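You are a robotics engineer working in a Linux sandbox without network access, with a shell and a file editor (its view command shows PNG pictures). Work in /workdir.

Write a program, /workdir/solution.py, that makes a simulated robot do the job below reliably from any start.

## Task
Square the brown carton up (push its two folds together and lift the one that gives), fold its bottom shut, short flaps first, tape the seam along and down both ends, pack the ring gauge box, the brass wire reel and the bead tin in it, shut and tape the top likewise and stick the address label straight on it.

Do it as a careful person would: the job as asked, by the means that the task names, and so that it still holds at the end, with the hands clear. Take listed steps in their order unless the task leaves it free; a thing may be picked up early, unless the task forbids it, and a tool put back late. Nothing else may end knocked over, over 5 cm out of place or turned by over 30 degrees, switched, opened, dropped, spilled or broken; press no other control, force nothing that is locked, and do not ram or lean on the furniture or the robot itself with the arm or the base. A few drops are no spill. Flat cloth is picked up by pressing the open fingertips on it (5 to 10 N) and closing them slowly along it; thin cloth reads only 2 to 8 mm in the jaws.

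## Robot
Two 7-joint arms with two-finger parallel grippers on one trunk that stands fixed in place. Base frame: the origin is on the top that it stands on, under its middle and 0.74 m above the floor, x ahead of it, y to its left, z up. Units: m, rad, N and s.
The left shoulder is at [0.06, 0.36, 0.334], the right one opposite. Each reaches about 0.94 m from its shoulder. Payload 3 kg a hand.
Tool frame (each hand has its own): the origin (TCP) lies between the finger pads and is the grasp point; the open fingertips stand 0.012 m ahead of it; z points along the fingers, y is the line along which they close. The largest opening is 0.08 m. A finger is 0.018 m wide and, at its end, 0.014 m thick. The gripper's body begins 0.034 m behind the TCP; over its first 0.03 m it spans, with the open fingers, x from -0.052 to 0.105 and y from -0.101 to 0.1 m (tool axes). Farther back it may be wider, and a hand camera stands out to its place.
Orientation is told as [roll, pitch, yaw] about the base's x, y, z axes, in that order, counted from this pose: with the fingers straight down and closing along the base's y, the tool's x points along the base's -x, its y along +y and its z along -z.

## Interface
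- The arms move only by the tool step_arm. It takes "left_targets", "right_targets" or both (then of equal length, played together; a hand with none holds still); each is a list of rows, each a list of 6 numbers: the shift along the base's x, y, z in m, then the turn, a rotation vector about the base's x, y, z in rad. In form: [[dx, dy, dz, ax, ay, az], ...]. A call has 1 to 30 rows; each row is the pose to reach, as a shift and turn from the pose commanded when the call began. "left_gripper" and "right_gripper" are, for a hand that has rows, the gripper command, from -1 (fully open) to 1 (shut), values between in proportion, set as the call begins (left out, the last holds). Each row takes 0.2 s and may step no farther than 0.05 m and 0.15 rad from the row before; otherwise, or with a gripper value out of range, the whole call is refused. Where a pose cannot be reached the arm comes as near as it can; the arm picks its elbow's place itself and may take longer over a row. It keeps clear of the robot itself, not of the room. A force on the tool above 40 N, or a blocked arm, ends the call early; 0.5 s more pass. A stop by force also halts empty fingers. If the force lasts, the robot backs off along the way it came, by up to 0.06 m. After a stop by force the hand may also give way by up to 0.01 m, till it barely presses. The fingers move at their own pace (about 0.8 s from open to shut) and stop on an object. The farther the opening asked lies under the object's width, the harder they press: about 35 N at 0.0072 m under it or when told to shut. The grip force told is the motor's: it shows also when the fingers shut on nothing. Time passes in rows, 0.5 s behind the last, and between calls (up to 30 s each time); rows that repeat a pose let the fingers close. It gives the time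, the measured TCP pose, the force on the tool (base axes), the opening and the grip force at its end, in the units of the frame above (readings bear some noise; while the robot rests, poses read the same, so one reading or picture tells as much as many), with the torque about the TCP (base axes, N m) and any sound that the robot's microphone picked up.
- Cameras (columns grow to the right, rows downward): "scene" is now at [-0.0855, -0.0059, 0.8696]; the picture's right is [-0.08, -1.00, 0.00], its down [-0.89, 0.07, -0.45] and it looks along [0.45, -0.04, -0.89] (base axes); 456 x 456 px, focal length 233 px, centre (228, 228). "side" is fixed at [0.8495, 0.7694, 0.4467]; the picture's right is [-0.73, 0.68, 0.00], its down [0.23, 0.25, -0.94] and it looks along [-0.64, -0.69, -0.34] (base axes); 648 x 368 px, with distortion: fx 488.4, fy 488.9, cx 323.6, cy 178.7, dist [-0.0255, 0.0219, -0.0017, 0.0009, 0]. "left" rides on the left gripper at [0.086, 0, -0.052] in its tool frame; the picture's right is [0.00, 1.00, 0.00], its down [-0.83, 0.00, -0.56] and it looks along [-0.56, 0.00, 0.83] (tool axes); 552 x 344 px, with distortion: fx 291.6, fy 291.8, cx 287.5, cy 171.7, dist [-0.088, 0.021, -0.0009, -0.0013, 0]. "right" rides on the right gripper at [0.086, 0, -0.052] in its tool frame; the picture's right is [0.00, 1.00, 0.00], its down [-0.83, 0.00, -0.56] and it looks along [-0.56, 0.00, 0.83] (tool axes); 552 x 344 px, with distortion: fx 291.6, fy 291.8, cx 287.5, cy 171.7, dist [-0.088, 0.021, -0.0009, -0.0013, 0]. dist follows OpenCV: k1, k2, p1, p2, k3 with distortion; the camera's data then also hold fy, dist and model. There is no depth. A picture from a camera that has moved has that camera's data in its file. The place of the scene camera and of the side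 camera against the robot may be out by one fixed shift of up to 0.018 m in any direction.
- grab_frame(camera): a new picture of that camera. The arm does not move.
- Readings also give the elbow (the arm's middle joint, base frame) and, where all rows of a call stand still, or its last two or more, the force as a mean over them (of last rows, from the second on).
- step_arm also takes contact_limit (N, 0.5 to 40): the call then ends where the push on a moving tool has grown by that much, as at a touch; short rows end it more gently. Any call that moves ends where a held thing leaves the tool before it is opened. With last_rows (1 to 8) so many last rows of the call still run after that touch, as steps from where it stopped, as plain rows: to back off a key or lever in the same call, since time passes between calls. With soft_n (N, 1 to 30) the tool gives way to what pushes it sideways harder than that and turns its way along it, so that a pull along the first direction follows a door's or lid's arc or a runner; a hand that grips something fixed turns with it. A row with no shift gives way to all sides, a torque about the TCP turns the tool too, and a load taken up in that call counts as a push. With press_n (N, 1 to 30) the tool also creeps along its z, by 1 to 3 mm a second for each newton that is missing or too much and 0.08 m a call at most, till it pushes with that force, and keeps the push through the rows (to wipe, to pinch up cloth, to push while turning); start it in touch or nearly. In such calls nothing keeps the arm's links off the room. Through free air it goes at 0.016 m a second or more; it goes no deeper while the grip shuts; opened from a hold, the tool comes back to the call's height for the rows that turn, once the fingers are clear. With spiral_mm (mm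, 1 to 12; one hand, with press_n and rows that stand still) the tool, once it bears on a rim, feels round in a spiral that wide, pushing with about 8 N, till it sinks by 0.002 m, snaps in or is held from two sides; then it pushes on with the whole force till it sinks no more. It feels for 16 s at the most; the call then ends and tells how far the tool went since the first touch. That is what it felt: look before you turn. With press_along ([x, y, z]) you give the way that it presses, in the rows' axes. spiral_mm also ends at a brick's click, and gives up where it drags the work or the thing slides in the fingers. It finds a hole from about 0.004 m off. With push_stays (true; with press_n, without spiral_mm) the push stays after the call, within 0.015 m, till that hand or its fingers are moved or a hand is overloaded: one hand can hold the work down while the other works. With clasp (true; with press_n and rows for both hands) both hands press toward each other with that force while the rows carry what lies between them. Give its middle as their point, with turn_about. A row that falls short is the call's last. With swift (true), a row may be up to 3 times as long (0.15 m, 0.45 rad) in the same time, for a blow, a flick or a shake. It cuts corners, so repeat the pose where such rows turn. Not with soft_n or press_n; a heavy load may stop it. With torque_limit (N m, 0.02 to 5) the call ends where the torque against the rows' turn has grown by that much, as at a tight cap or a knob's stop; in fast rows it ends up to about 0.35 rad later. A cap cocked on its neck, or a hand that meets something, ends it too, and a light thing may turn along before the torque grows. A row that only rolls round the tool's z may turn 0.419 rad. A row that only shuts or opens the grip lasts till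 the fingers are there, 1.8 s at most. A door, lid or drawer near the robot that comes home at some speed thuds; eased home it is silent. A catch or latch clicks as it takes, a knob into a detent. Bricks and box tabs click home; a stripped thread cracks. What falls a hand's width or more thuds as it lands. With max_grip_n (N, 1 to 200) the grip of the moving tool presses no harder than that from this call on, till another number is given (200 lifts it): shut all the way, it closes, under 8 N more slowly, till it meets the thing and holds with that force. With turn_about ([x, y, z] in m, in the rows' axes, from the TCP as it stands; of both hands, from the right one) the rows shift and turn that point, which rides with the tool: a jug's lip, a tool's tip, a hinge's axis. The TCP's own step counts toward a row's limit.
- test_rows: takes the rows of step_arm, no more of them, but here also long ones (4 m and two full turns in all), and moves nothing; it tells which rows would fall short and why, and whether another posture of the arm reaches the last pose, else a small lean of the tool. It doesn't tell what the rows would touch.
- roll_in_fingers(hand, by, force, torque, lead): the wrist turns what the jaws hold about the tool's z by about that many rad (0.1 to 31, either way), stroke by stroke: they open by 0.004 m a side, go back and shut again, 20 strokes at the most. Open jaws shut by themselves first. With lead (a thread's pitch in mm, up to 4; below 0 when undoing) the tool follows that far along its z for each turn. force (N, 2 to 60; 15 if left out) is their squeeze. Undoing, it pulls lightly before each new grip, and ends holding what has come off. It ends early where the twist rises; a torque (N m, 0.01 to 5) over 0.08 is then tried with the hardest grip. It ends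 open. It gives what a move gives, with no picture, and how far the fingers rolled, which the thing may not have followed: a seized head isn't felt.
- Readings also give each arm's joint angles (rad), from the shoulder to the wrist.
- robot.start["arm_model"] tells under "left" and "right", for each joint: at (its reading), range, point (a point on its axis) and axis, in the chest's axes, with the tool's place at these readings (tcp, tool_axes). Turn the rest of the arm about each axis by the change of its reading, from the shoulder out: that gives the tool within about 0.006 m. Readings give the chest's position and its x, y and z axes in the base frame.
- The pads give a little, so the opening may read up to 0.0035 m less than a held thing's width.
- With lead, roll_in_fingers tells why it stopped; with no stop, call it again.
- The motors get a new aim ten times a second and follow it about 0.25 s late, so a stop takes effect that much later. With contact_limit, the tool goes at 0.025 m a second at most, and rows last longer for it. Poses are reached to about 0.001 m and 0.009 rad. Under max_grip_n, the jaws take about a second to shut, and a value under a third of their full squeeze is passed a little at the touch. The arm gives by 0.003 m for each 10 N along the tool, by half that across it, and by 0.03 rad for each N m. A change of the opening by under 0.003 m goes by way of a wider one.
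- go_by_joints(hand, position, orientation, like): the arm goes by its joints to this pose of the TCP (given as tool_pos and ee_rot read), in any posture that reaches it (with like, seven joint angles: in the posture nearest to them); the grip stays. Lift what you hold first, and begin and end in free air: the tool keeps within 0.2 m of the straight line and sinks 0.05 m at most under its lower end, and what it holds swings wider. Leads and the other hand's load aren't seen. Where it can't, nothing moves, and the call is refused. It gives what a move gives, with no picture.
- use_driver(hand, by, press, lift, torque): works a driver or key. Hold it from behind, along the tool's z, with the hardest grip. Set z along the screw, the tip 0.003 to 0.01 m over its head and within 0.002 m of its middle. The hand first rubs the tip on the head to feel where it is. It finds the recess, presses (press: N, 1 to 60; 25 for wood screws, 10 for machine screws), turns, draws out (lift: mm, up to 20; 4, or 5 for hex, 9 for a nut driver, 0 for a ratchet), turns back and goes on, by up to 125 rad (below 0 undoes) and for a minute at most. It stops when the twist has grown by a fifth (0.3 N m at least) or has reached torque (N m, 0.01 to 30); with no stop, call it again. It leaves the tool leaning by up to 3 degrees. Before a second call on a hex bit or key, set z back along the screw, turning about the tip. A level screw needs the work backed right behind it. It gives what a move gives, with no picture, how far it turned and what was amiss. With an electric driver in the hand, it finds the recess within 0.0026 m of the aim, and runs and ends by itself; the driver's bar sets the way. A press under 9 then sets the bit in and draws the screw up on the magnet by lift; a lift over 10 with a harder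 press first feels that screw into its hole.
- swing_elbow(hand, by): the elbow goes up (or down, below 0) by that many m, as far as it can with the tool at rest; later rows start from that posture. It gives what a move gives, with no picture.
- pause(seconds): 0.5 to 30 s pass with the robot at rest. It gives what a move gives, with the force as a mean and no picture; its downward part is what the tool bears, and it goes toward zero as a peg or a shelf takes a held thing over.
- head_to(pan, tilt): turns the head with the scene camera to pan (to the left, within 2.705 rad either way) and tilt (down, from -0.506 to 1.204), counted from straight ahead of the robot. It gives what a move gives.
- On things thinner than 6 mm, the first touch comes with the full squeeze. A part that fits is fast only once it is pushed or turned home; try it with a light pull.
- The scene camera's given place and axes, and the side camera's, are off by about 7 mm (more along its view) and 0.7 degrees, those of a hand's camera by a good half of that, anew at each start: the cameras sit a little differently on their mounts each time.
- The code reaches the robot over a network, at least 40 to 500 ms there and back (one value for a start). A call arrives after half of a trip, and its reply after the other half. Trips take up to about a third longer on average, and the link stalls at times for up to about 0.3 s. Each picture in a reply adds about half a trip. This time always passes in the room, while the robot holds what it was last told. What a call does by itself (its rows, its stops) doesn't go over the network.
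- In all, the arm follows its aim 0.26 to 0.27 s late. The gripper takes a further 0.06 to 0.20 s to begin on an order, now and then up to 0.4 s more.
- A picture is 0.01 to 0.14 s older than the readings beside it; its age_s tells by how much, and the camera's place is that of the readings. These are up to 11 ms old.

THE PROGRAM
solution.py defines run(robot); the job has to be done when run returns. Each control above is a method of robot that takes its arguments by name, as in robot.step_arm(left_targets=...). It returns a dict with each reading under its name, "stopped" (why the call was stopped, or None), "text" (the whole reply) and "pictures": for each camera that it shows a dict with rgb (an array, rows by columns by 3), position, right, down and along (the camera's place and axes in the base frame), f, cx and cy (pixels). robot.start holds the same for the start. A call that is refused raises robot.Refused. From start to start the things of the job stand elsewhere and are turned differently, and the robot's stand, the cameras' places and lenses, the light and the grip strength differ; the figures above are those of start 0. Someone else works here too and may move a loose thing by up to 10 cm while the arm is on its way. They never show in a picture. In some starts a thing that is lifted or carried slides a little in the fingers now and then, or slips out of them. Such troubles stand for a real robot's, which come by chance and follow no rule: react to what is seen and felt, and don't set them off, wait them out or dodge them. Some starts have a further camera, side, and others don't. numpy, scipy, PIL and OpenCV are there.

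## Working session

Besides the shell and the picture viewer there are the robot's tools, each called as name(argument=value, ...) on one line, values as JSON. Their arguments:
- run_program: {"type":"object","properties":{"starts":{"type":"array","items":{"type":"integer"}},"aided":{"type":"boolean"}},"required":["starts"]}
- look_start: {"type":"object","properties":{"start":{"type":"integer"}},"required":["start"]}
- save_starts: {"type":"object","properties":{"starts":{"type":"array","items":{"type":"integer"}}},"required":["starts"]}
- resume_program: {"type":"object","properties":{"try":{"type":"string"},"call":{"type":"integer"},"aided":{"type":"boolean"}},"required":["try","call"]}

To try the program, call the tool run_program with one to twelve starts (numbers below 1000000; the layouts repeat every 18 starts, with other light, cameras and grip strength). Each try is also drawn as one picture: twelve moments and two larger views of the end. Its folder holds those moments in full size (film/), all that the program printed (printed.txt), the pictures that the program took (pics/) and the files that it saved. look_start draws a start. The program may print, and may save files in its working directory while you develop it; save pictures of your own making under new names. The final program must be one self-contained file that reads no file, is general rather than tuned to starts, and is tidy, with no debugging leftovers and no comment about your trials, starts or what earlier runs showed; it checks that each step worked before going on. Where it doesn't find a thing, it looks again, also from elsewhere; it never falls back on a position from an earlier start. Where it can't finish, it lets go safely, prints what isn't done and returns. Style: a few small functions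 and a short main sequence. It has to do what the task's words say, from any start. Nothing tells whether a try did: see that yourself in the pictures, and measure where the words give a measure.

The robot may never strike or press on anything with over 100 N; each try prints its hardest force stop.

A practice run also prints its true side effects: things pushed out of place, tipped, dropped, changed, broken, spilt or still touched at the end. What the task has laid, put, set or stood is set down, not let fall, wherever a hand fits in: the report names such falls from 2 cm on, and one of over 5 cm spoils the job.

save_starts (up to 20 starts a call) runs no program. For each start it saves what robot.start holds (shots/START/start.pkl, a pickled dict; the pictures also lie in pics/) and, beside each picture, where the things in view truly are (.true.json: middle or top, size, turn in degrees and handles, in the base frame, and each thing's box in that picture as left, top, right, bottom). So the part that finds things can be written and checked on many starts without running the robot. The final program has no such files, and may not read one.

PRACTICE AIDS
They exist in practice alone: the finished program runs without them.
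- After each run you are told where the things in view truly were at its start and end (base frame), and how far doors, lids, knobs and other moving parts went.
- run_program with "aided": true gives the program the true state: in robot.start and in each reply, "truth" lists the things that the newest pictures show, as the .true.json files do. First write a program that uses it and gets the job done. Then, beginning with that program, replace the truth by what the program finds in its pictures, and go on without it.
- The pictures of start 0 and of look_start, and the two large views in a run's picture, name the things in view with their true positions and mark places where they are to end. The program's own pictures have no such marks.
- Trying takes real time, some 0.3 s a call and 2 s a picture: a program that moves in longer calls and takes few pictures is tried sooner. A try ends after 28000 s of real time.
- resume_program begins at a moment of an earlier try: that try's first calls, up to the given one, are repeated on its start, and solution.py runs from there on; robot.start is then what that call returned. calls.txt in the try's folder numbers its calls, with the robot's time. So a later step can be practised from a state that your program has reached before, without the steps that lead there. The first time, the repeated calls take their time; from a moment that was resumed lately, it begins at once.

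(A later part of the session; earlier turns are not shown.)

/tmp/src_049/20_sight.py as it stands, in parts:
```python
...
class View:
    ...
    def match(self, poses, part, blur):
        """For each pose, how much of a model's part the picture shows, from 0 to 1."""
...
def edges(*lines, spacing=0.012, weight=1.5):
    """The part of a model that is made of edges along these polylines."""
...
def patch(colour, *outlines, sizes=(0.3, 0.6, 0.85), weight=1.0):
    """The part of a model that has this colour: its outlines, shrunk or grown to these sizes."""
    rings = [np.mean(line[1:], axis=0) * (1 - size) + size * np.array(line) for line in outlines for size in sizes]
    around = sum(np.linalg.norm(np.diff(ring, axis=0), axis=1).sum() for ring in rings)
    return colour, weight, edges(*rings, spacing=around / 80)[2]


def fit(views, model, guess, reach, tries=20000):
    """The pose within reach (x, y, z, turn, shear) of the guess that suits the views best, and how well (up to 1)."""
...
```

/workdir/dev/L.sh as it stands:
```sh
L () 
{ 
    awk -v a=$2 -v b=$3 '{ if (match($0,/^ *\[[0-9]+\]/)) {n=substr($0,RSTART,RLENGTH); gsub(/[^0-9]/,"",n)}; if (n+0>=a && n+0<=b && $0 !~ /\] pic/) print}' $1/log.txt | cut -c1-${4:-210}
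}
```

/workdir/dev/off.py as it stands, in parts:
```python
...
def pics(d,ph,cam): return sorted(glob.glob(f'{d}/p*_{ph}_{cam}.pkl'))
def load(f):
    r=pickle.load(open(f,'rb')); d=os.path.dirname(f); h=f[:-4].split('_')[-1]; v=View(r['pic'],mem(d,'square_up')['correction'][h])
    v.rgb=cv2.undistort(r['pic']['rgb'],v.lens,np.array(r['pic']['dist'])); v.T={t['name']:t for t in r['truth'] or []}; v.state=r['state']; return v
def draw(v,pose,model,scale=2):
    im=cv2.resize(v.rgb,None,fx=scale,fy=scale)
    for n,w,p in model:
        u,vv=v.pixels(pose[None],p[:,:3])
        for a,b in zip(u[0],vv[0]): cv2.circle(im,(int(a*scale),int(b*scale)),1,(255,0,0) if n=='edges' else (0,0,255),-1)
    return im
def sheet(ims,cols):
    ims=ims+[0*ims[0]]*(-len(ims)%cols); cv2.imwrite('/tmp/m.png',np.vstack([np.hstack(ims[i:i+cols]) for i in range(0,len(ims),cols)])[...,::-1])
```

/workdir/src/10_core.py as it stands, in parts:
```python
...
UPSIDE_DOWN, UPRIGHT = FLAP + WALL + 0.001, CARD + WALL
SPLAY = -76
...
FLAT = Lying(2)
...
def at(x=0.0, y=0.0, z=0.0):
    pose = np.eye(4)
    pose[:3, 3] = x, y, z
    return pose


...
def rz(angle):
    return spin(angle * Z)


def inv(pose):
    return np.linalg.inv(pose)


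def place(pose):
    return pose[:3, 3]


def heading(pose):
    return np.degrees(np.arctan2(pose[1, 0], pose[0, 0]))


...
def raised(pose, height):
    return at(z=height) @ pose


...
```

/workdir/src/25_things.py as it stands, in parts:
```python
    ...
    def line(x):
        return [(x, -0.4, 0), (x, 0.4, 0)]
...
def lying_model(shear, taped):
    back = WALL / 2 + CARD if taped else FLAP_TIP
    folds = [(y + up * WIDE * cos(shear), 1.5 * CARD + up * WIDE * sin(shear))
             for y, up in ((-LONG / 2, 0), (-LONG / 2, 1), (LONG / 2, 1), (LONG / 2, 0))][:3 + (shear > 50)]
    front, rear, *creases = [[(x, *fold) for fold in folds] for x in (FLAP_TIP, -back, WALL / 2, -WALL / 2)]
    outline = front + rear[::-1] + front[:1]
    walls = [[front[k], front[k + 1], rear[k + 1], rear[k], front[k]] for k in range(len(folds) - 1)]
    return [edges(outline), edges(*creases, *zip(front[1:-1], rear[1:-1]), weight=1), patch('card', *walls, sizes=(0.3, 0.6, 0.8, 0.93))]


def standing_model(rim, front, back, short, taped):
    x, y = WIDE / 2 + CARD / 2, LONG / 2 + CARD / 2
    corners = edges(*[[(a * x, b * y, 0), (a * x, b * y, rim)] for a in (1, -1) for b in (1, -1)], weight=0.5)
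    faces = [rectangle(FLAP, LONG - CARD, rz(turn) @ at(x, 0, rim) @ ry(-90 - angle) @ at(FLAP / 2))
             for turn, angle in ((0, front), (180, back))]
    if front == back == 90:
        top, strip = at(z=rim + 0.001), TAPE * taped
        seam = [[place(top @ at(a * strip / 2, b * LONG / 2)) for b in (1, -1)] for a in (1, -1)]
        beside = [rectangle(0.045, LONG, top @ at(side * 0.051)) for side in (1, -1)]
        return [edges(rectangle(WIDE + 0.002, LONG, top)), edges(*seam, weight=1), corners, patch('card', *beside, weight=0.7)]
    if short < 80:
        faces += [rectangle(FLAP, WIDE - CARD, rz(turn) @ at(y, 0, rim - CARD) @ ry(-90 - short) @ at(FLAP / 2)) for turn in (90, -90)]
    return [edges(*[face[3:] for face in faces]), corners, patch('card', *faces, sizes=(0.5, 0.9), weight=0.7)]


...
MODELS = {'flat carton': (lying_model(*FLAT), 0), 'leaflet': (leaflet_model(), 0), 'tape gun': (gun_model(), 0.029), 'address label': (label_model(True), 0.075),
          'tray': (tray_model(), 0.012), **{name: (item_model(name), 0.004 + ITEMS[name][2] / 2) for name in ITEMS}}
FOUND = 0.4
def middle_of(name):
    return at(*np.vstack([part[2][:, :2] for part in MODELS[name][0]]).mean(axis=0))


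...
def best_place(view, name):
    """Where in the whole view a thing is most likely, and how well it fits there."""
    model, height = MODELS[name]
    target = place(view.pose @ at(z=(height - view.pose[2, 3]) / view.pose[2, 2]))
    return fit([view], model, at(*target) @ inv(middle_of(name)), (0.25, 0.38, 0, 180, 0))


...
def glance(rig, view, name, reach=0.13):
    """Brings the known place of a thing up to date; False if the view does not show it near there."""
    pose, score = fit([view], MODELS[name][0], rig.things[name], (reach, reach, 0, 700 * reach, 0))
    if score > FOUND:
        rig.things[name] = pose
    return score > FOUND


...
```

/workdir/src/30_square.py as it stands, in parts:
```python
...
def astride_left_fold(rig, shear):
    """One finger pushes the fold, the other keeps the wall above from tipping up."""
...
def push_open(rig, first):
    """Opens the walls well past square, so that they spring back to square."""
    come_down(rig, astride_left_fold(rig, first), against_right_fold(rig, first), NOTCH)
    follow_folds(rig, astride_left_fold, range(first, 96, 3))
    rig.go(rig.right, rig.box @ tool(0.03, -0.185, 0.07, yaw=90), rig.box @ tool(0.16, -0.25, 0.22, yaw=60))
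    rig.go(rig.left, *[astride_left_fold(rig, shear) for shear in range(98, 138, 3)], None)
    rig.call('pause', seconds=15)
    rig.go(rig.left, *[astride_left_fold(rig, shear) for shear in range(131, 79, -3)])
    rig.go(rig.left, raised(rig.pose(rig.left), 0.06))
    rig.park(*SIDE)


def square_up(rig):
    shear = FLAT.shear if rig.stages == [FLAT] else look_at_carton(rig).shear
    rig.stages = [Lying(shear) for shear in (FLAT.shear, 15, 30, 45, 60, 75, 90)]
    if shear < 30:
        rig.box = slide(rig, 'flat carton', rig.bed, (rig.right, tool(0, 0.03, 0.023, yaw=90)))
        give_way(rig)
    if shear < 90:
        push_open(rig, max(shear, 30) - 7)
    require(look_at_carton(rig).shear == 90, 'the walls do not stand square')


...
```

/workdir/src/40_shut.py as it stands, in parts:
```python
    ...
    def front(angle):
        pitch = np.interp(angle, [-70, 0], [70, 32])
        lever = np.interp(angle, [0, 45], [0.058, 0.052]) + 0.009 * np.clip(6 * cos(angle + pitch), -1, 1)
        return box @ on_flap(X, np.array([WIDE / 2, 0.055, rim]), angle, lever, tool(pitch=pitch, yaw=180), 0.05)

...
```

```bash
cd /workdir/runs; . ../dev/L.sh; L 053_start7 41 78 260 | sed 's/back[bt]=-\?[0-9]* //g; s/front[bt]=-\?[0-9]* //g; s/left[bt]=-\?[0-9]* //g; s/right[bt]=-\?[0-9]* //g; s/tin\/-148//' | cut -c1-170
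```

```text
      backW=159 leftW=21  ([0.279, 0.137, 0.002], 81.0, 0) ([0.323, 0.129, 0.079], 81.0)
[42] st25 L p=[0.2885 0.2149 0.1631] F=[0.5 5.9 7.9] T=[-0.2 0.0 0.1] o=0.0527 q=[0.2 -0.3 0.2 2.9 0.5 1.0 -0.2]  
[42] st25 R p=[0.251 -0.0265 0.0151] F=[0.1 -6.0 0.8] T=[0.5 -0.1 -0.0] o=0.0 q=[0.9 0.4 0.1 2.7 -0.3 0.1 -0.1]  
      backW=87 leftW=93  ([0.279, 0.135, 0.002], 80.0, 0) ([0.323, 0.128, 0.079], 80.0)
[44] st8 R p=[0.396 -0.1358 0.2199] F=[-0.1 -0.5 0.5] T=[-0.0 0.0 -0.0] o=0.0 q=[0.4 -0.3 0.2 2.7 0.1 0.7 -0.4]  
      backW=86 leftW=94  ([0.279, 0.135, 0.002], 80.0, 0) ([0.323, 0.128, 0.079], 80.0)
[46] st15 L p=[0.2718 0.1139 0.1267] F=[0.6 4.3 11.3] T=[-0.2 0.0 0.0] o=0.0499 q=[0.4 -0.1 0.4 2.7 0.4 0.9 0.3]  
      backW=45 leftW=135 rightW=135  ([0.279, 0.134, 0.002], 80.0, 0) ([0.323, 0.126, 0.079], 80.0)
[48] pa0 L p=[0.2721 0.1132 0.1267] F=[0.2 1.9 9.6] T=[-0.2 0.0 -0.0] o=0.0501 q=[0.4 -0.1 0.4 2.7 0.4 0.9 0.3]  
[48] pa0 R p=[0.3956 -0.1356 0.2198] F=[0.7 0.4 -0.6] T=[-0.0 0.0 -0.0] o=0.0 q=[0.4 -0.3 0.2 2.7 0.1 0.7 -0.3]  
      backW=45 leftW=135 rightW=135  ([0.28, 0.133, 0.002], 81.0, 0) ([0.324, 0.126, 0.079], 81.0)
[50] st18 L p=[0.2944 0.2502 0.1616] F=[-1.8 0.6 11.7] T=[-0.3 0.0 -0.0] o=0.0506 q=[0.2 -0.3 0.1 2.9 0.4 1.0 -0.3]  
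      backW=96 leftW=84  ([0.28, 0.144, 0.002], 81.0, 0) ([0.324, 0.136, 0.078], 81.0)
[52] st2 L p=[0.2931 0.2505 0.2205] F=[-0.1 0.6 0.1] T=[-0.0 -0.0 0.0] o=0.0503 q=[0.1 -0.5 0.1 2.8 0.4 1.3 -0.2]  
      backW=96 leftW=84  ([0.28, 0.144, 0.002], 81.0, 0) ([0.324, 0.136, 0.079], 81.0)
[54] st7 L p=[0.4818 0.3603 0.3306] F=[-0.3 -0.9 -0.1] T=[-0.0 0.0 0.0] o=0.0797 q=[-0.1 -0.4 0.1 2.5 0.0 1.1 -0.0]  
[54] st7 R p=[0.4797 -0.3604 0.3305] F=[-0.5 0.0 0.4] T=[0.0 0.0 0.0] o=0.08 q=[0.0 -0.4 -0.0 2.5 -0.0 1.0 0.0]  
      backW=96  ([0.28, 0.144, 0.002], 81.0, 0) ([0.324, 0.136, 0.079], 81.0)
-- look_at_carton
[56] st11 L p=[0.4297 0.2493 0.3206] F=[0.0 1.0 1.0] T=[-0.0 0.0 -0.0] o=0.0797 q=[0.0 0.2 0.1 2.0 0.4 2.0 -0.2]  
[56] st11 R p=[0.3883 -0.0008 0.3316] F=[0.3 0.4 -0.1] T=[0.0 0.0 -0.0] o=0.08 q=[0.3 0.1 0.2 2.0 0.7 1.7 0.1]  
   fit recognise  [0.1791, 0.2011, 0.0] yaw -10.5 shear -3.9 score 0.28
   fit recognise  [0.2835, 0.1388, 0.0] yaw -9.8 shear -0.2 score 0.33
   fit recognise  [0.2793, 0.117, 0.0] yaw -9.3 shear -2.5 score 0.31
   fit recognise  [0.2757, 0.1019, 0.0] yaw -9.4 shear -0.5 score 0.30
   fit recognise  [0.2733, 0.0929, 0.0] yaw -9.5 shear 1.4 score 0.33
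   fit recognise  [0.2783, 0.1258, 0.0] yaw -9.4 shear -0.2 score 0.44
   fit recognise  [0.2841, 0.1589, 0.0] yaw -9.8 shear -0.9 score 0.45
   [59] look_at_carton backW=96 leftW=84 rightW=84  ([0.28, 0.144, 0.002], 81.0, 0) ([0.324, 0.136, 0.079], 81.0)
== stand
-- look_at_carton
[60] st1 L p=[0.4352 0.272 0.3208] F=[0.3 -0.4 0.2] T=[0.0 0.0 0.0] o=0.0797 q=[-0.0 0.2 0.1 2.0 0.3 2.1 -0.3]  
[60] st1 R p=[0.3945 0.0196 0.3308] F=[-0.4 0.3 0.1] T=[0.0 0.0 0.0] o=0.08 q=[0.3 0.2 0.2 2.0 0.8 1.7 0.1]  
   fit recognise  [0.2842, 0.1594, 0.0] yaw -9.8 shear -0.5 score 0.47
   [63] look_at_carton backW=96 leftW=84 rightW=84  ([0.28, 0.144, 0.002], 81.0, 0) ([0.324, 0.136, 0.079], 81.0)
[64] st11 L p=[0.4794 0.3593 0.3311] F=[0.2 0.2 0.8] T=[0.0 -0.0 -0.0] o=0.0797 q=[-0.1 -0.4 0.1 2.5 0.0 1.1 -0.0]  
[64] st11 R p=[0.4793 -0.3602 0.3302] F=[-0.7 -1.0 0.1] T=[0.0 0.0 0.0] o=0.08 q=[0.1 -0.4 -0.1 2.5 -0.0 1.0 0.0]  
[65] st22 R p=[0.4411 0.072 0.2359] F=[-0.6 0.1 0.9] T=[0.0 0.0 0.0] o=0.0295 q=[0.3 0.9 0.3 1.5 0.9 2.0 -0.8]  
[66] go0 R p=[0.4399 0.073 0.1963] F=[-0.5 0.1 -0.2] T=[-0.0 0.0 0.0] o=0.0295 q=[0.5 0.9 0.0 1.4 1.0 2.1 -0.9]  
[67] st6 R p=[0.3937 0.0893 0.1558] F=[-0.1 0.3 -0.4] T=[0.0 0.0 0.0] o=0.0295 q=[0.5 0.9 0.1 1.5 1.0 1.9 -1.0]  
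[68] st5 R p=[0.3939 0.0896 0.1555] F=[1.6 0.8 -0.3] T=[0.0 -0.0 -0.0] o=0.0029 q=[0.5 0.9 0.1 1.5 1.0 1.9 -1.0]  
[69] st30 R p=[0.2027 0.102 0.2537] F=[-0.4 0.5 -0.1] T=[-0.0 0.1 -0.0] o=0.0029 q=[0.8 -0.2 0.4 2.5 0.2 0.6 -0.2]  
[70] st6 R p=[0.2029 0.1028 0.2485] F=[0.1 0.1 0.0] T=[0.2 0.0 0.1] o=0.0029 q=[0.8 -0.2 0.4 2.5 0.1 0.6 -0.2] stopped in row 6 (right hand): changed by as much as was as
[71] st5 R p=[0.2029 0.1028 0.2485] F=[0.8 -0.1 0.2] T=[-0.0 -0.0 0.0] o=0.0303 q=[0.8 -0.2 0.4 2.5 0.1 0.6 -0.2]  
[72] st2 R p=[0.2001 0.0917 0.3081] F=[-0.6 0.2 -0.1] T=[0.0 0.0 0.0] o=0.0303 q=[0.9 -0.3 0.4 2.5 0.2 0.8 -0.2]  
[73] st14 L p=[0.4804 0.3602 0.3301] F=[-0.1 -0.2 -0.9] T=[0.0 -0.0 0.0] o=0.0797 q=[-0.1 -0.4 0.1 2.5 0.0 1.0 -0.0]  
[73] st14 R p=[0.4799 -0.3605 0.329] F=[1.4 2.0 0.3] T=[0.0 -0.0 0.0] o=0.0797 q=[0.1 -0.4 -0.1 2.5 -0.0 1.0 0.0]  
-- look_at_carton
[74] st11 L p=[0.4398 0.2479 0.3207] F=[-0.5 0.4 1.0] T=[-0.0 -0.0 -0.0] o=0.0797 q=[0.0 0.2 0.1 1.9 0.4 2.0 -0.2]  
[74] st11 R p=[0.3981 -0.0027 0.3319] F=[0.2 -0.6 0.4] T=[-0.0 -0.0 0.0] o=0.0797 q=[0.4 0.2 0.1 2.0 0.8 1.7 0.0]  
   fit recognise  [0.2508, 0.1346, 0.0] yaw -19.4 shear -8.0 score 0.39
   fit recognise  [0.2835, 0.1259, 0.0] yaw -13.7 shear -6.0 score 0.55
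   [77] look_at_carton backW=97 leftW=83 rightW=83  ([0.358, 0.101, 0.127], 78.0, 90) ([0.283, 0.118, 0.171], 78.0)
```

```bash
cd /workdir; cat dev/off.py; ls runs/053_start7/*.pkl | grep -E "p06[0-3]|mem"
```

```text
"""offline helpers on stored runs"""
import glob,pickle,re,numpy as np,cv2,os
np.set_printoptions(precision=4,suppress=True,linewidth=200)
G={}; exec(compile(''.join(open(f).read() for f in sorted(glob.glob('/workdir/src/*.py'))),'src','exec'),G)
globals().update({k:v for k,v in G.items() if k[0]!='_'})
def mem(d,ph): return pickle.load(open(f'{d}/mem_{ph}.pkl','rb'))['vars']
def pics(d,ph,cam): return sorted(glob.glob(f'{d}/p*_{ph}_{cam}.pkl'))
def load(f):
    r=pickle.load(open(f,'rb')); d=os.path.dirname(f); h=f[:-4].split('_')[-1]; v=View(r['pic'],mem(d,'square_up')['correction'][h])
    v.rgb=cv2.undistort(r['pic']['rgb'],v.lens,np.array(r['pic']['dist'])); v.T={t['name']:t for t in r['truth'] or []}; v.state=r['state']; return v
def draw(v,pose,model,scale=2):
    im=cv2.resize(v.rgb,None,fx=scale,fy=scale)
    for n,w,p in model:
        u,vv=v.pixels(pose[None],p[:,:3])
        for a,b in zip(u[0],vv[0]): cv2.circle(im,(int(a*scale),int(b*scale)),1,(255,0,0) if n=='edges' else (0,0,255),-1)
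    return im
def sheet(ims,cols):
    ims=ims+[0*ims[0]]*(-len(ims)%cols); cv2.imwrite('/tmp/m.png',np.vstack([np.hstack(ims[i:i+cols]) for i in range(0,len(ims),cols)])[...,::-1])
runs/053_start7/mem_end.pkl
runs/053_start7/mem_square.pkl
runs/053_start7/mem_stand.pkl
runs/053_start7/mem_survey.pkl
runs/053_start7/p061_stand_left.pkl
runs/053_start7/p062_stand_right.pkl
runs/053_start7/p063_stand_scene.pkl
```

```bash
cd /workdir; sed -i "s/mem(d,'square_up')\['correction'\]\[h\]/pickle.load(open(sorted(glob.glob(d+'\/mem_*.pkl'),key=os.path.getmtime)[-1],'rb'))['vars']['correction'][h]/" dev/off.py; cd dev; python - <<'E'
from off import *
vs=[load(f'/workdir/runs/053_start7/p06{n}_stand_{h}.pkl') for n,h in ((1,'left'),(2,'right'))]
P=at(0.28,0.144)@rz(-9.5)
m=lying_model(84,False)
for th in (75,80,84,87,90):
    m=lying_model(th,False); Q,s=fit(vs,m,P,(0.05,0.05,0,10,8),4000); print(th,place(Q),s,[[round(float(v.match(Q[None],p,0.7)[0]),2) for p in m] for v in vs])
m=lying_model(84,False)
sheet([draw(v,P,m,1.4) for v in vs],2)
E
```

```text
75 [0.2774 0.1211 0.    ] 0.43485832 [[0.36, 0.28, 0.78], [0.24, 0.23, 0.84]]
80 [0.2801 0.1384 0.    ] 0.46516234 [[0.32, 0.2, 0.82], [0.42, 0.21, 0.92]]
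84 [0.2815 0.1437 0.    ] 0.49791807 [[0.35, 0.33, 0.79], [0.42, 0.27, 0.93]]
87 [0.2826 0.1502 0.    ] 0.48557988 [[0.39, 0.3, 0.78], [0.36, 0.26, 0.93]]
90 [0.2841 0.1589 0.    ] 0.4651525 [[0.32, 0.33, 0.78], [0.33, 0.25, 0.92]]
```

View /tmp/m.png

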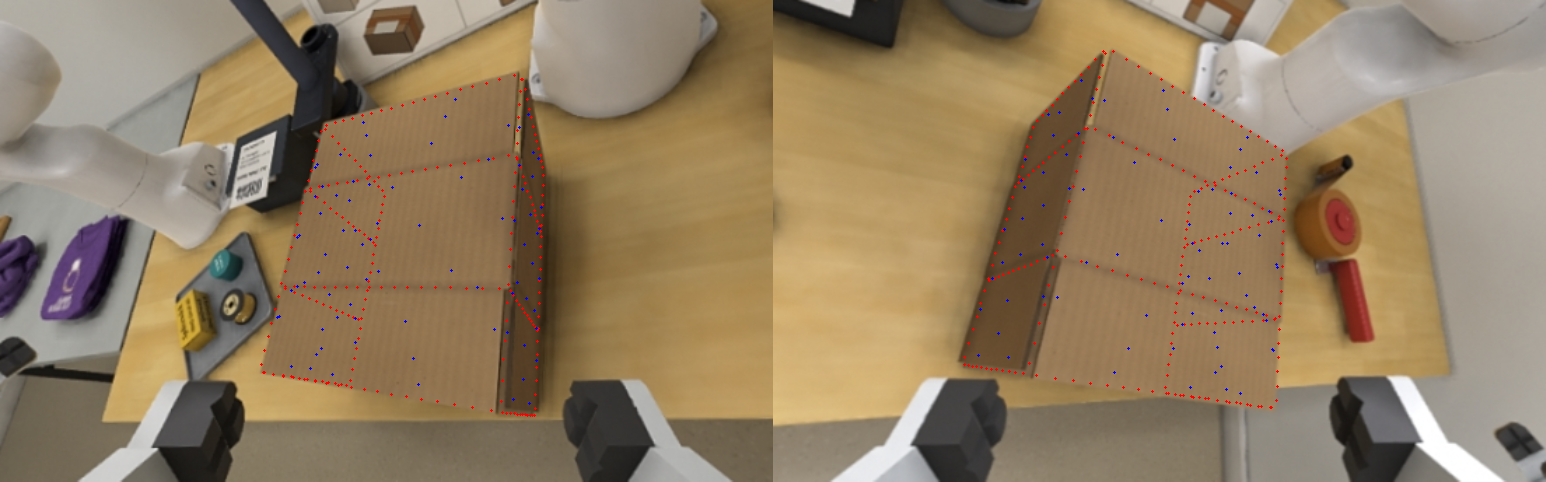

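```bash
cd /workdir; python - <<'E'
s=open('src/30_square.py').read()
s=s.replace("*[astride_left_fold(rig, shear) for shear in range(131, 79, -3)])","*[raised(astride_left_fold(rig, shear), 0.008) for shear in range(131, 82, -3)])")
s=s.replace("(FLAT.shear, 15, 30, 45, 60, 75, 90)","(FLAT.shear, 15, 30, 45, 60, 70, 80, 90)").replace("max(shear, 30) - 7","max(shear, 28) - 7")
open('src/30_square.py','w').write(s)
s=open('src/25_things.py').read()
s=s.replace("""    return [edges(outline), edges(*creases, *zip(front[1:-1], rear[1:-1]), weight=1), patch('card', *walls, sizes=(0.3, 0.6, 0.8, 0.93))]
""","""    inner = edges(*[line[1:3] for line in creases], *zip(front[1:-1], rear[1:-1]), weight=0.7)
    return [edges(outline), inner, patch('card', *walls, sizes=(0.3, 0.6, 0.8, 0.93))]
""")
open('src/25_things.py','w').write(s)
E
cd dev; python - <<'E'
from off import *
vs=[load(f'/workdir/runs/053_start7/p06{n}_stand_{h}.pkl') for n,h in ((1,'left'),(2,'right'))]
P=at(0.28,0.144)@rz(-9.5)
for th in (70,80,84,87,90):
    m=lying_model(th,False); Q,s=fit(vs,m,P,(0.12,0.12,0,35,8),6000); print(th,place(Q),round(s,2),[[round(float(v.match(Q[None],p,0.7)[0]),2) for p in m] for v in vs])
for d in sorted(glob.glob('/workdir/runs/04[468]_*')):
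    try:
        v=load(pics(d,'survey','left')[1]); Q,s=best_place(v,'flat carton'); print(d[-11:],place(Q).round(3),round(heading(Q)),round(s,2))
    except Exception as e: print(d,e)
E
cd ..; python dev/mk.py
```

```text
70 [0.2764 0.1143 0.    ] 0.45 [[0.41, 0.1, 0.8], [0.2, 0.38, 0.83]]
80 [0.2802 0.1382 0.    ] 0.51 [[0.3, 0.29, 0.82], [0.43, 0.36, 0.92]]
84 [0.2815 0.1434 0.    ] 0.55 [[0.35, 0.5, 0.79], [0.43, 0.41, 0.93]]
87 [0.2827 0.1502 0.    ] 0.54 [[0.39, 0.47, 0.78], [0.35, 0.42, 0.93]]
90 [0.284  0.1587 0.    ] 0.52 [[0.35, 0.49, 0.78], [0.32, 0.38, 0.92]]
044_start56 [ 0.254  0.138 -0.   ] 0 0.66
044_start60 [0.286 0.176 0.   ] 4 0.57
044_start63 [0.3   0.161 0.   ] 13 0.6
044_start65 [ 0.159  0.157 -0.   ] -31 0.63
044_start67 [0.159 0.142 0.   ] 6 0.57
044_start70 [0.207 0.137 0.   ] 0 0.62
044_start71 [0.253 0.135 0.   ] -1 0.59
044_start73 [0.256 0.139 0.   ] 0 0.57
046_start67 [ 0.159  0.142 -0.   ] 6 0.57
046_start71 [ 0.253  0.135 -0.   ] 0 0.6
046_start73 [0.256 0.139 0.   ] 0 0.58
046_start74 [0.256 0.136 0.   ] 0 0.61
046_start78 [0.286 0.178 0.   ] 4 0.62
046_start79 [ 0.257  0.138 -0.   ] 0 0.64
046_start83 [0.157 0.159 0.   ] -31 0.66
046_start85 [ 0.153  0.137 -0.   ] 7 0.53
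048_start56 [ 0.254  0.138 -0.   ] 0 0.66
048_start67 [0.159 0.142 0.   ] 6 0.58
048_start79 [ 0.257  0.138 -0.   ] 0 0.64
048_start83 [0.157 0.158 0.   ] -31 0.66
048_start85 [ 0.153  0.137 -0.   ] 7 0.53
048_start90 [0.252 0.136 0.   ] 0 0.63
```

run_program(starts=[25,31], aided=true)

```text
start 25: the program ran to its end; ended at 954 s after 375 calls; force stops 0; side effects: none; picture: runs/054_start25/film.png
truly, at the start (base frame, m): brown carton middle [0.254, 0.135, 0.002], turned 90.0 degrees; ring gauge box middle [0.279, -0.278, 0.019], turned -148.0 degrees; brown carton inside top [0.299, 0.135, 0.079], turned 90.0 degrees; brass wire reel middle [0.27, -0.184, 0.017], turned -148.0 degrees; bead tin middle [0.197, -0.229, 0.018], turned -148.0 degrees; address label middle [0.08, -0.13, 0.075], turned 90.0 degrees; brown carton front bottom flap middle [0.343, 0.135, 0.002], turned to 0.0 degrees (shut 90.0, open 0.0); brown carton back bottom flap middle [0.343, 0.285, 0.011], turned to 0.0 degrees (shut 90.0, open 0.0); brown carton left bottom flap middle [0.339, 0.105, 0.008], turned to 0.0 degrees (shut 90.0, open 0.0); brown carton back wall middle [0.254, 0.285, 0.011], turned to 178.0 degrees (shut 90.0, open 0.0); brown carton left wall middle [0.254, 0.105, 0.008], turned to 2.0 degrees (shut 90.0, open 0.0)
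truly, at the end (base frame, m): brown carton middle [0.215, 0.156, 0.053], turned 80.0 degrees; address label middle [0.32, 0.121, 0.105], turned -10.0 degrees; brown carton right top flap middle [0.305, 0.213, 0.099], turned to 89.9 degrees (shut 90.0, open 0.0); brown carton right wall middle [0.31, 0.251, 0.052], turned to 87.6 degrees (shut 90.0, open 0.0); brown carton back top flap middle [0.33, 0.142, 0.103], turned to 90.2 degrees (shut 90.0, open 0.0); brown carton back wall middle [0.367, 0.135, 0.052], turned to 92.4 degrees (shut 90.0, open 0.0); brown carton front top flap middle [0.253, 0.15, 0.103], turned to 90.1 degrees (shut 90.0, open 0.0); picking tray middle [0.255, -0.24, 0.006], turned -148.0 degrees; brown carton left top flap middle [0.278, 0.078, 0.099], turned to 89.9 degrees (shut 90.0, open 0.0)
truly, parts that move: brown carton front bottom flap turns from 90 (shut) to 0 (open) degrees: 0 at the start, -0.1 to 90.3 on the way, 90 at the end; brown carton back bottom flap turns from 90 (shut) to 0 (open) degrees: 0 at the start, -2.1 to 90.3 on the way, 90 at the end; brown carton left bottom flap turns from 90 (shut) to 0 (open) degrees: 0 at the start, 0 to 94.1 on the way, 89.7 at the end; brown carton back wall turns from 90 (shut) to 0 (open) degrees: 178 at the start, 45 to 178 on the way, 92.4 at the end; brown carton left wall turns from 90 (shut) to 0 (open) degrees: 2 at the start, 2 to 135 on the way, 87.6 at the end; brown carton back top flap turns from 90 (shut) to 0 (open) degrees: 0 at the start, -130.3 to 90.3 on the way, 90.2 at the end; brown carton front top flap turns from 90 (shut) to 0 (open) degrees: 0 at the start, -2.3 to 90.3 on the way, 90.1 at the end; brown carton left top flap turns from 90 (shut) to 0 (open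) degrees: 0 at the start, 0 to 92.5 on the way, 89.9 at the end
survey@0 square@5 stand@46 shut@65 lay@140 stand2@162 splay@181 pack@203 shut2@265 stick@341 == end at call 373
   [375] final backb=90 backt=90 backW=92 frontt=90 leftt=90 rightt=90 rightW=88 box[0.303,0.14,0.019]/-12/0 tin[0.329,0.134,0.048]/20/0 reel[0.279,0.143,0.047]/-39/0 label[0.32,0.121,0.105]/-10/0 tin/20 ([0.215, 0.156, 0.053], 80.0, 90) ([0.291, 0.143, 0.008], 80.0)

start 31: the program ran to its end; ended at 1004 s after 414 calls; force stops 0; side effects: none; picture: runs/054_start31/film.png
truly, at the start (base frame, m): brown carton middle [0.153, 0.143, 0.002], turned 96.0 degrees; ring gauge box middle [0.213, -0.097, 0.019], turned -18.0 degrees; brown carton inside top [0.197, 0.148, 0.079], turned 96.0 degrees; brass wire reel middle [0.147, -0.165, 0.017], turned -18.0 degrees; bead tin middle [0.228, -0.192, 0.018], turned -18.0 degrees; address label middle [0.008, -0.171, 0.075], turned 67.0 degrees; picking tray middle [0.199, -0.14, 0.006], turned -18.0 degrees
truly, at the end (base frame, m): brown carton middle [0.149, 0.151, 0.053], turned 81.0 degrees; address label middle [0.008, -0.171, 0.075], turned 67.0 degrees; brown carton right top flap middle [0.237, 0.21, 0.099], turned to 90.0 degrees (shut 90.0, open 0.0); brown carton right wall middle [0.241, 0.248, 0.052], turned to 87.5 degrees (shut 90.0, open 0.0); brown carton back top flap middle [0.263, 0.139, 0.103], turned to 90.1 degrees (shut 90.0, open 0.0); brown carton back wall middle [0.301, 0.133, 0.052], turned to 92.5 degrees (shut 90.0, open 0.0); brown carton front top flap middle [0.186, 0.145, 0.103], turned to 90.3 degrees (shut 90.0, open 0.0)
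truly, parts that move: brown carton back bottom flap turns from 90 (shut) to 0 (open) degrees: 0 at the start, -2.2 to 90.3 on the way, 90 at the end; brown carton front bottom flap turns from 90 (shut) to 0 (open) degrees: 0 at the start, -1.7 to 90.3 on the way, 90 at the end; brown carton left bottom flap turns from 90 (shut) to 0 (open) degrees: 0 at the start, 0 to 94.3 on the way, 89.7 at the end; brown carton back wall turns from 90 (shut) to 0 (open) degrees: 178 at the start, 45 to 178 on the way, 92.5 at the end; brown carton left wall turns from 90 (shut) to 0 (open) degrees: 2 at the start, 2 to 135 on the way, 87.5 at the end; brown carton back top flap turns from 90 (shut) to 0 (open) degrees: 0 at the start, -130.4 to 90.3 on the way, 90.1 at the end; brown carton left top flap turns from 90 (shut) to 0 (open) degrees: 0 at the start, 0 to 92.2 on the way, 90 at the end; brown carton front top flap turns from 90 (shut) to 0 (open) degrees: 0 at the start, -2 to 90.3 on the way, 90.3 at the end
survey@0 square@5 stand@46 shut@65 lay@139 stand2@161 splay@180 !! [202] splay_front_flap: the front flap does not stay out
pack@230 shut2@292 stick@368 !! [372] stick_label: the right hand fell short
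!! [383] stick_label: the right hand fell short
!! [394] stick_label: the right hand fell short
!! [405] stick_label: the right hand fell short
FAILED at call 412: Trouble('gave up') require:36 <- run:86
   [414] final backt=90 backW=92 frontt=90 rightt=90 rightW=88 box[0.24,0.136,0.019]/170/0 tin[0.263,0.131,0.048]/93/0 reel[0.205,0.142,0.047]/91/0 tin/93 ([0.149, 0.151, 0.053], 81.0, 90) ([0.224, 0.139, 0.008], 81.0)
```

```bash
cd /workdir/runs; . ../dev/L.sh; L 054_start31 196 204 200; L 054_start31 368 374 330; L 054_start25 36 46 130 | grep -v fit
```

```text
[196] st2 R p=[0.1424 0.0911 0.2329] F=[-0.2 -0.4 0.2] T=[0.0 -0.0 0.0] o=0.0299 q=[0.7 -0.2 0.7 2.6 0.3 0.6 -0.2]  
[197] st22 L p=[0.4644 0.3295 0.3167] F=[0.6 -0.3 0.1] T=[0.0 -0.0 0.0] o=0.0799 q=[0.2 -0.4 -0.1 2.5 -0.0 1.1 -0.5]  
[197] st22 R p=[0.4192 -0.2775 0.3113] F=[-0.1 -0.2 0.4] T=[-0.0 -0.0 0.0] o=0.0798 q=[0.1 -0.5 0.1 2.7 0.1 1.0 -0.1]  
[198] st5 L p=[0.4797 0.3594 0.3294] F=[0.2 0.3 -0.5] T=[0.0 0.0 0.0] o=0.0799 q=[0.0 -0.4 -0.0 2.5 -0.0 1.0 0.0]  
[198] st5 R p=[0.4793 -0.359 0.3299] F=[-0.2 0.5 -0.2] T=[0.0 0.0 0.0] o=0.0798 q=[-0.1 -0.4 0.1 2.5 0.0 1.0 -0.0]  
-- look_at_carton
[199] st11 L p=[0.3827 0.2497 0.3213] F=[0.1 0.4 -1.0] T=[-0.0 0.0 0.0] o=0.0799 q=[0.1 0.1 -0.0 2.1 0.4 2.0 -0.3]  
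[199] st11 R p=[0.3413 -0.0028 0.3319] F=[-0.5 -0.3 -0.6] T=[0.0 -0.0 0.0] o=0.0798 q=[0.3 0.0 0.3 2.2 0.8 1.6 0.1]  
   fit recognise  [0.2249, 0.1404, 0.0] yaw -11.1 shear 4.6 score 0.50
   fit recognise  [0.2276, 0.137, 0.0] yaw -11.0 shear 1.9 score 0.49
   [202] look_at_carton backb=90 backt=-77 backW=92 frontt=-1 leftb=90 leftt=0 leftW=88 rightb=90 rightt=-0 rightW=88 tin/-18 ([0.153, 0.149, 0.052], 79.0, 90) ([0.228, 0.134, 0.008], 79.0)
!! [202] splay_front_flap: the front flap does not stay out
-- let_go
[203] st5 R p=[0.3415 -0.0033 0.332] F=[0.3 0.7 -0.3] T=[0.0 -0.0 0.0] o=0.0798 q=[0.3 0.0 0.3 2.2 0.8 1.6 0.0]  
[204] st6 R p=[0.3792 -0.0201 0.3885] F=[0.4 0.6 0.0] T=[0.0 -0.0 -0.0] o=0.0798 q=[0.3 0.0 0.2 2.0 0.8 1.8 0.1]  
   [368] look_at_carton backb=90 backt=90 backW=92 frontt=90 leftb=90 leftt=90 leftW=88 rightt=90 rightW=88 box[0.24,0.136,0.019]/170/0 tin[0.263,0.131,0.048]/93/0 reel[0.205,0.142,0.047]/91/0 tin/93 ([0.149, 0.151, 0.053], 81.0, 90) ([0.224, 0.139, 0.008], 81.0)
== stick
[369] st14 L p=[0.308 0.3154 0.3044] F=[0.1 -0.3 0.9] T=[0.0 -0.0 0.0] o=0.0002 q=[0.2 -0.6 -0.2 2.7 0.2 1.6 -1.6]  
-- take_label
[370] st8 R p=[0.1708 -0.1772 0.2288] F=[0.7 -0.3 -0.2] T=[-0.0 -0.0 -0.0] o=0.0793 q=[0.3 -0.2 0.2 2.7 0.5 1.7 0.3]  
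   fit glance address label [0.0064, -0.1702, 0.075] yaw -202.3 shear 0.0 score 0.75
[372] st28 R p=[0.1038 -0.163 0.2206] F=[0.6 0.0 0.3] T=[0.0 0.0 -0.0] o=0.0403 q=[0.1 -1.0 0.7 3.0 1.0 1.7 -0.8]  right OOR: row 12 (row 12: the arm would meet the robot's body; short by 0.003 m and 0.052 rad)
!! [372] stick_label: the right hand fell short
-- let_go
[373] st5 R p=[0.1038 -0.1631 0.2206] F=[-0.4 0.1 1.0] T=[0.0 -0.0 0.0] o=0.0562 q=[0.1 -1.0 0.7 3.0 1.0 1.7 -0.8]  
[374] st7 R p=[0.1357 -0.168 0.3] F=[0.7 0.2 0.7] T=[-0.0 -0.0 -0.0] o=0.0562 q=[0.0 -1.0 0.6 2.9 0.7 1.9 -0.8]  
[36] st25 L p=[0.2869 0.2193 0.1631] F=[-3.1 4.8 12.5] T=[-0.2 0.1 -0.0] o=0.0525 q=[0.2 -0.3 0.1 2.9 0.5 1.0 -0.2]  
[36] st25 R p=[0.2547 -0.026 0.0144] F=[-0.9 -4.3 -0.3] T=[0.3 -0.0 -0.0] o=0.0 q=[0.9 0.4 0.1 2.7 -0.3 0.1 -0.2]  
[37] st8 R p=[0.4008 -0.1326 0.22] F=[-0.3 -0.4 -1.4] T=[-0.0 -0.0 0.0] o=0.0 q=[0.5 -0.2 0.1 2.7 0.0 0.7 -0.3]  
[38] st15 L p=[0.2716 0.1136 0.1266] F=[0.1 4.2 10.0] T=[-0.2 0.0 0.0] o=0.0494 q=[0.4 -0.1 0.4 2.7 0.4 0.8 0.3]  
[39] pa0 L p=[0.2717 0.113 0.1266] F=[-0.9 2.0 9.9] T=[-0.2 0.0 0.0] o=0.05 q=[0.4 -0.1 0.4 2.7 0.4 0.8 0.3]  
[39] pa0 R p=[0.4006 -0.1323 0.2197] F=[0.3 0.1 -0.8] T=[-0.0 0.0 0.0] o=0.0 q=[0.5 -0.2 0.1 2.7 0.0 0.7 -0.3]  
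[40] st17 L p=[0.2888 0.2428 0.1665] F=[-0.8 0.9 -0.1] T=[0.0 0.0 0.0] o=0.0501 q=[0.2 -0.3 0.1 2.9 0.4 1.1 -0.2]  
[41] st2 L p=[0.2876 0.243 0.2274] F=[0.0 0.1 -0.7] T=[0.0 -0.0 0.0] o=0.0501 q=[0.2 -0.5 0.1 2.8 0.4 1.3 -0.2]  
[42] st7 L p=[0.481 0.3616 0.3305] F=[-0.1 0.2 0.5] T=[0.0 -0.0 0.0] o=0.0802 q=[-0.1 -0.4 0.1 2.5 0.0 1.1 -0.0]  
[42] st7 R p=[0.4799 -0.3613 0.3299] F=[-0.2 0.1 0.0] T=[0.0 0.0 0.0] o=0.0799 q=[0.1 -0.4 -0.1 2.5 -0.1 1.0 0.0]  
-- look_at_carton
[43] st11 L p=[0.4286 0.2477 0.3198] F=[0.1 0.5 -0.5] T=[0.0 0.0 -0.0] o=0.0802 q=[0.0 0.2 0.1 2.0 0.4 2.0 -0.2]  
[43] st11 R p=[0.3868 -0.0015 0.3324] F=[-0.1 -0.4 -0.3] T=[0.0 0.0 0.0] o=0.0799 q=[0.4 0.1 0.1 2.0 0.8 1.7 0.0]  
   [46] look_at_carton backb=0 backt=0 backW=88 frontb=0 leftb=0 leftt=0 leftW=92 rightb=-0 rightt=-0 rightW=92 tin/-148 ([0.276, 
== stand
-- look_at_carton
```

```bash
cd /workdir/runs; head -22 054_start31/log.txt | grep fit; cd ../dev; python - <<'E'
from off import *
d='/workdir/runs/054_start31'
fs=[pics(d,'survey','right')[1],pics(d,'stick','right')[0],d+'/p200_splay_left.pkl',d+'/p201_splay_right.pkl']
vs=[load(f) for f in fs]
P=at(0.008,-0.171,0.075)@rz(-23); m=MODELS['address label'][0]
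for v in vs[:2]:
    for Q0 in (P,P@rz(180)):
        Q,s=fit([v],m,Q0,(0.02,0.02,0,10,0),3000); print(place(Q),round(s,2),[round(float(v.match(Q[None],p,0.7)[0]),2) for p in m])
B=at(0.228,0.134)@rz(-11)
for fr in (0,SPLAY):
    sm=standing_model(UPRIGHT,fr,0,0,False); Q,s=fit(vs[2:],sm,B,(0.12,0.12,0,35,8),6000); print(fr,round(s,2),[[round(float(v.match(Q[None],p,0.7)[0]),2) for p in sm] for v in vs[2:]])
sheet([draw(v,P,m,1.3) for v in vs[:2]]+[draw(v,B,sm,1.3) for v in vs[2:]],2)
E
```

```text
   fit survey  [0.3494, 0.2672, 0.4807] yaw -90.2 shear -0.0 score 0.89
   fit survey  [0.3516, -0.2685, 0.4873] yaw -90.3 shear 0.0 score 0.73
   fit best_place flat carton [0.1527, 0.145, 0.0] yaw 6.7 shear 0.0 score 0.56
   fit best_place flat carton [0.158, 0.0805, 0.0] yaw -170.9 shear -0.0 score 0.31
   fit best_place tape gun [-0.0423, 0.5931, 0.029] yaw 1.0 shear -0.0 score 0.90
   fit best_place tape gun [-0.0302, -0.0845, 0.029] yaw -27.0 shear -0.0 score 0.12
   fit best_place address label [0.0057, -0.127, 0.075] yaw -113.2 shear -0.0 score 0.31
   fit best_place address label [0.0036, -0.1689, 0.075] yaw -202.8 shear -0.0 score 0.77
   fit best_place tray [0.2075, -0.1074, 0.012] yaw -16.0 shear 0.0 score 0.42
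   fit best_place tray [0.1967, -0.1361, 0.012] yaw -108.1 shear 0.0 score 0.80
   fit survey tray [0.3226, -0.0, 0.0] yaw 0.0 shear -0.0 score 0.68
[ 0.0036 -0.1688  0.075 ] 0.82 [0.92, 0.92, 0.61, 0.72]
[ 0.0035 -0.1689  0.075 ] 0.77 [0.92, 0.93, 0.52, 0.49]
[ 0.0061 -0.1701  0.075 ] 0.98 [1.0, 0.96, 0.97, 1.0]
[ 0.0063 -0.1702  0.075 ] 0.75 [1.0, 0.96, 0.36, 0.37]
0 0.5 [[0.35, 0.41, 0.95], [0.31, 0.32, 0.94]]
-76 0.49 [[0.53, 0.37, 0.7], [0.37, 0.29, 0.71]]
```

View /tmp/m.png

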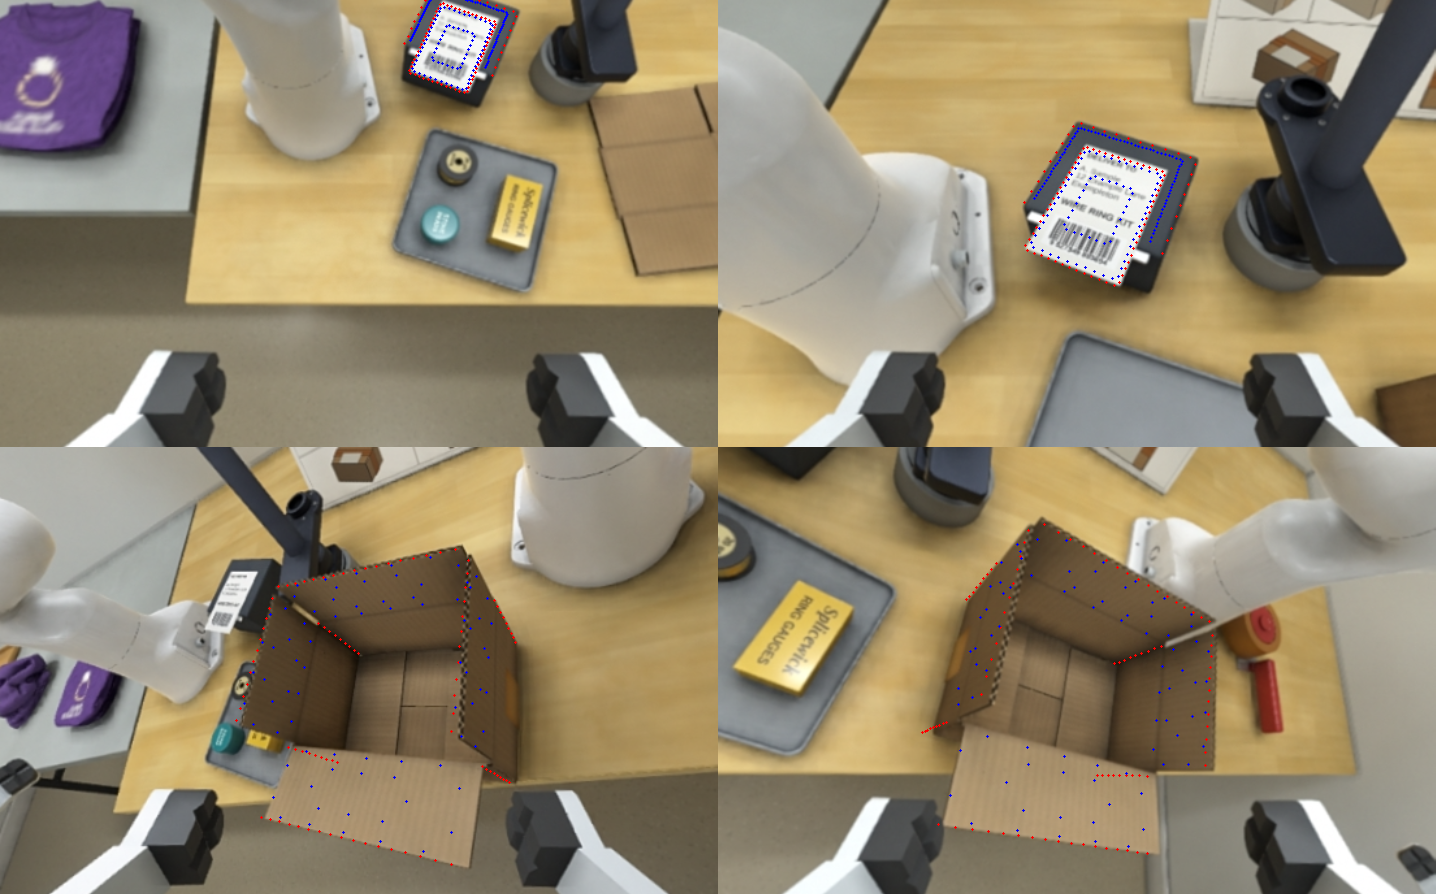

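```bash
cd /workdir; python - <<'E'
s=open('src/25_things.py').read()
s=s.replace("patch('card', *faces, sizes=(0.5, 0.9), weight=0.7)]","patch('card', *faces[1:], sizes=(0.5, 0.9), weight=0.7)]")
s=s.replace('''    pose, score = fit([view], MODELS[name][0], rig.things[name], (reach, reach, 0, 700 * reach, 0))
    if score > FOUND:
        rig.things[name] = pose
''','''    model, middle = MODELS[name][0], middle_of(name)
    pose, score = fit([view], model, rig.things[name], (reach, reach, 0, 700 * reach, 0))
    turned, better = fit([view], model, pose @ middle @ rz(180) @ inv(middle), (0.04, 0.04, 0, 10, 0), 3000)
    if score > FOUND:
        rig.things[name] = turned if better > score + 0.04 else pose
''')
open('src/25_things.py','w').write(s)
E
cd dev; python - <<'E'
from off import *
for d in sorted(glob.glob('/workdir/runs/05[134]_*'))+sorted(glob.glob('/workdir/runs/046_*')):
    v=load(pics(d,'square*','left')[0]); Q,s=best_place(v,'flat carton'); m=MODELS['flat carton'][0]; M=middle_of('flat carton')
    Q2,s2=fit([v],m,Q@M@rz(180)@inv(M),(0.04,0.04,0,10,0),3000); print(d[-11:],place(Q).round(3),round(heading(Q)),round(s,2),round(s2,2))
E
cd ..; ls shots; python - <<'E'
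import json,glob
for k in (3,4,5):
    T={}
    for f in glob.glob(f'/workdir/shots/{k}/pics/*.true.json'):
        d=json.load(open(f)); d=d if isinstance(d,list) else d.get('things',d)
        for t in d: T[t['name']]=t
    print(k); 
    for n,t in T.items():
        if 'flap' not in n: print('  ',n,t.get('centre'),t.get('size'),t.get('yaw'))
E
```

```text
/051_start7 [0.253 0.136 0.   ] 0 0.64 0.6
/053_start7 [0.254 0.137 0.   ] 0 0.63 0.59
054_start25 [0.255 0.137 0.   ] 0 0.62 0.57
054_start31 [0.153 0.145 0.   ] 6 0.54 0.48
046_start67 [0.157 0.143 0.   ] 6 0.55 0.51
046_start71 [0.254 0.136 0.   ] 0 0.6 0.56
046_start73 [0.256 0.138 0.   ] 0 0.62 0.56
046_start74 [0.256 0.136 0.   ] 0 0.6 0.56
046_start78 [0.287 0.177 0.   ] 4 0.62 0.56
046_start79 [0.256 0.138 0.   ] 0 0.63 0.59
046_start83 [0.155 0.155 0.   ] -31 0.63 0.58
046_start85 [0.153 0.138 0.   ] 6 0.51 0.47
0
1
10
11
12
13
14
15
16
17
2
3
4
5
6
7
8
9
3
   ring gauge box [0.057, 0.128, 0.019] [0.085, 0.045, 0.03] 179.0
   brown carton inside None [0.198, 0.138] -90.0
   brass wire reel [0.101, 0.212, 0.017] [0.05, 0.05, 0.026] 179.0
   bead tin [0.015, 0.214, 0.018] [0.047, 0.047, 0.028] 179.0
   address label [0.27, 0.08, 0.075] [0.076, 0.114, 0.0] -90.0
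   carton leaflet [0.516, -0.26, 0.133] [0.42, 0.193, 0.265] -90.0
   label feeder [0.296, 0.08, 0.038] [0.12, 0.118, 0.075] -90.0
4
   brown carton [0.083, -0.171, 0.002] [0.21, 0.101, 0.004] -103.0
   ring gauge box [0.086, 0.197, 0.019] [0.085, 0.045, 0.03] 1.0
   brown carton inside None [0.198, 0.138] -103.0
   brass wire reel [0.046, 0.11, 0.017] [0.05, 0.05, 0.026] 1.0
   bead tin [0.132, 0.113, 0.018] [0.047, 0.047, 0.028] 1.0
   address label [0.25, 0.057, 0.075] [0.076, 0.114, 0.0] -105.0
   carton leaflet [0.513, -0.234, 0.133] [0.42, 0.193, 0.265] -82.0
   label feeder [0.275, 0.05, 0.038] [0.12, 0.118, 0.075] -105.0
   red tape gun [0.145, -0.546, 0.029] [0.307, 0.125, 0.058] -3.0
5
   brown carton [0.06, 0.162, 0.002] [0.21, 0.101, 0.004] 151.0
   ring gauge box [0.315, 0.031, 0.019] [0.085, 0.045, 0.03] 31.0
   brown carton inside None [0.198, 0.138] 151.0
   brass wire reel [0.322, -0.064, 0.017] [0.05, 0.05, 0.026] 31.0
   bead tin [0.396, -0.02, 0.018] [0.047, 0.047, 0.028] 31.0
   address label [0.16, -0.09, 0.075] [0.076, 0.114, 0.0] 104.0
   picking tray [0.338, -0.008, 0.006] [0.18, 0.18, 0.012] 31.0
```

look_start(start=3)

```text
time: 0.0
left_tool_pos: [0.6272, 0.0699, 0.3054]
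left_ee_rot: [0.0, 0.0, 0.0]
left_contact_force: [-0.2, -0.7, 0.2]
left_torque: [-0.02, -0.02, 0.0]
left_opening: 0.0798
left_grasp_force: 0.0
left_joint angles: [0.396, 0.291, 0.086, 1.752, -0.028, 1.1, 0.49]
left_elbow: [0.2141, 0.2902, 0.6132]
right_tool_pos: [0.5248, -0.4053, 0.2773]
right_ee_rot: [0.0, 0.0, 0.0]
right_contact_force: [0.2, 0.2, -0.1]
right_torque: [-0.01, -0.02, 0.03]
right_opening: 0.0802
right_grasp_force: 0.2
right_joint angles: [-0.103, -0.171, 0.005, 2.416, 0.002, 0.897, -0.098]
right_elbow: [0.0864, -0.3612, 0.6572]
chest position: [-0.0, 0.0, 0.334]
chest axes: [[1.0, 0.0, 0.0], [0.0, 1.0, 0.0], [0.0, 0.0, 1.0]]
pictures: runs/055_start3/pics/000_scene.png, runs/055_start3/pics/000_right.png, runs/055_start3/pics/000_left.png, runs/055_start3/pics/000_side.png
```

```bash
cd /workdir; python - <<'E'
import cv2,numpy as np
a=cv2.imread('runs/055_start3/pics/000_scene.png'); b=cv2.imread('runs/055_start3/pics/000_side.png'); print(a.shape,b.shape)
h=640
cv2.imwrite('/tmp/m.png',np.hstack([cv2.resize(x,(int(x.shape[1]*h/x.shape[0]),h)) for x in (a,b)]))
E
```

```text
(456, 456, 3) (368, 648, 3)
```

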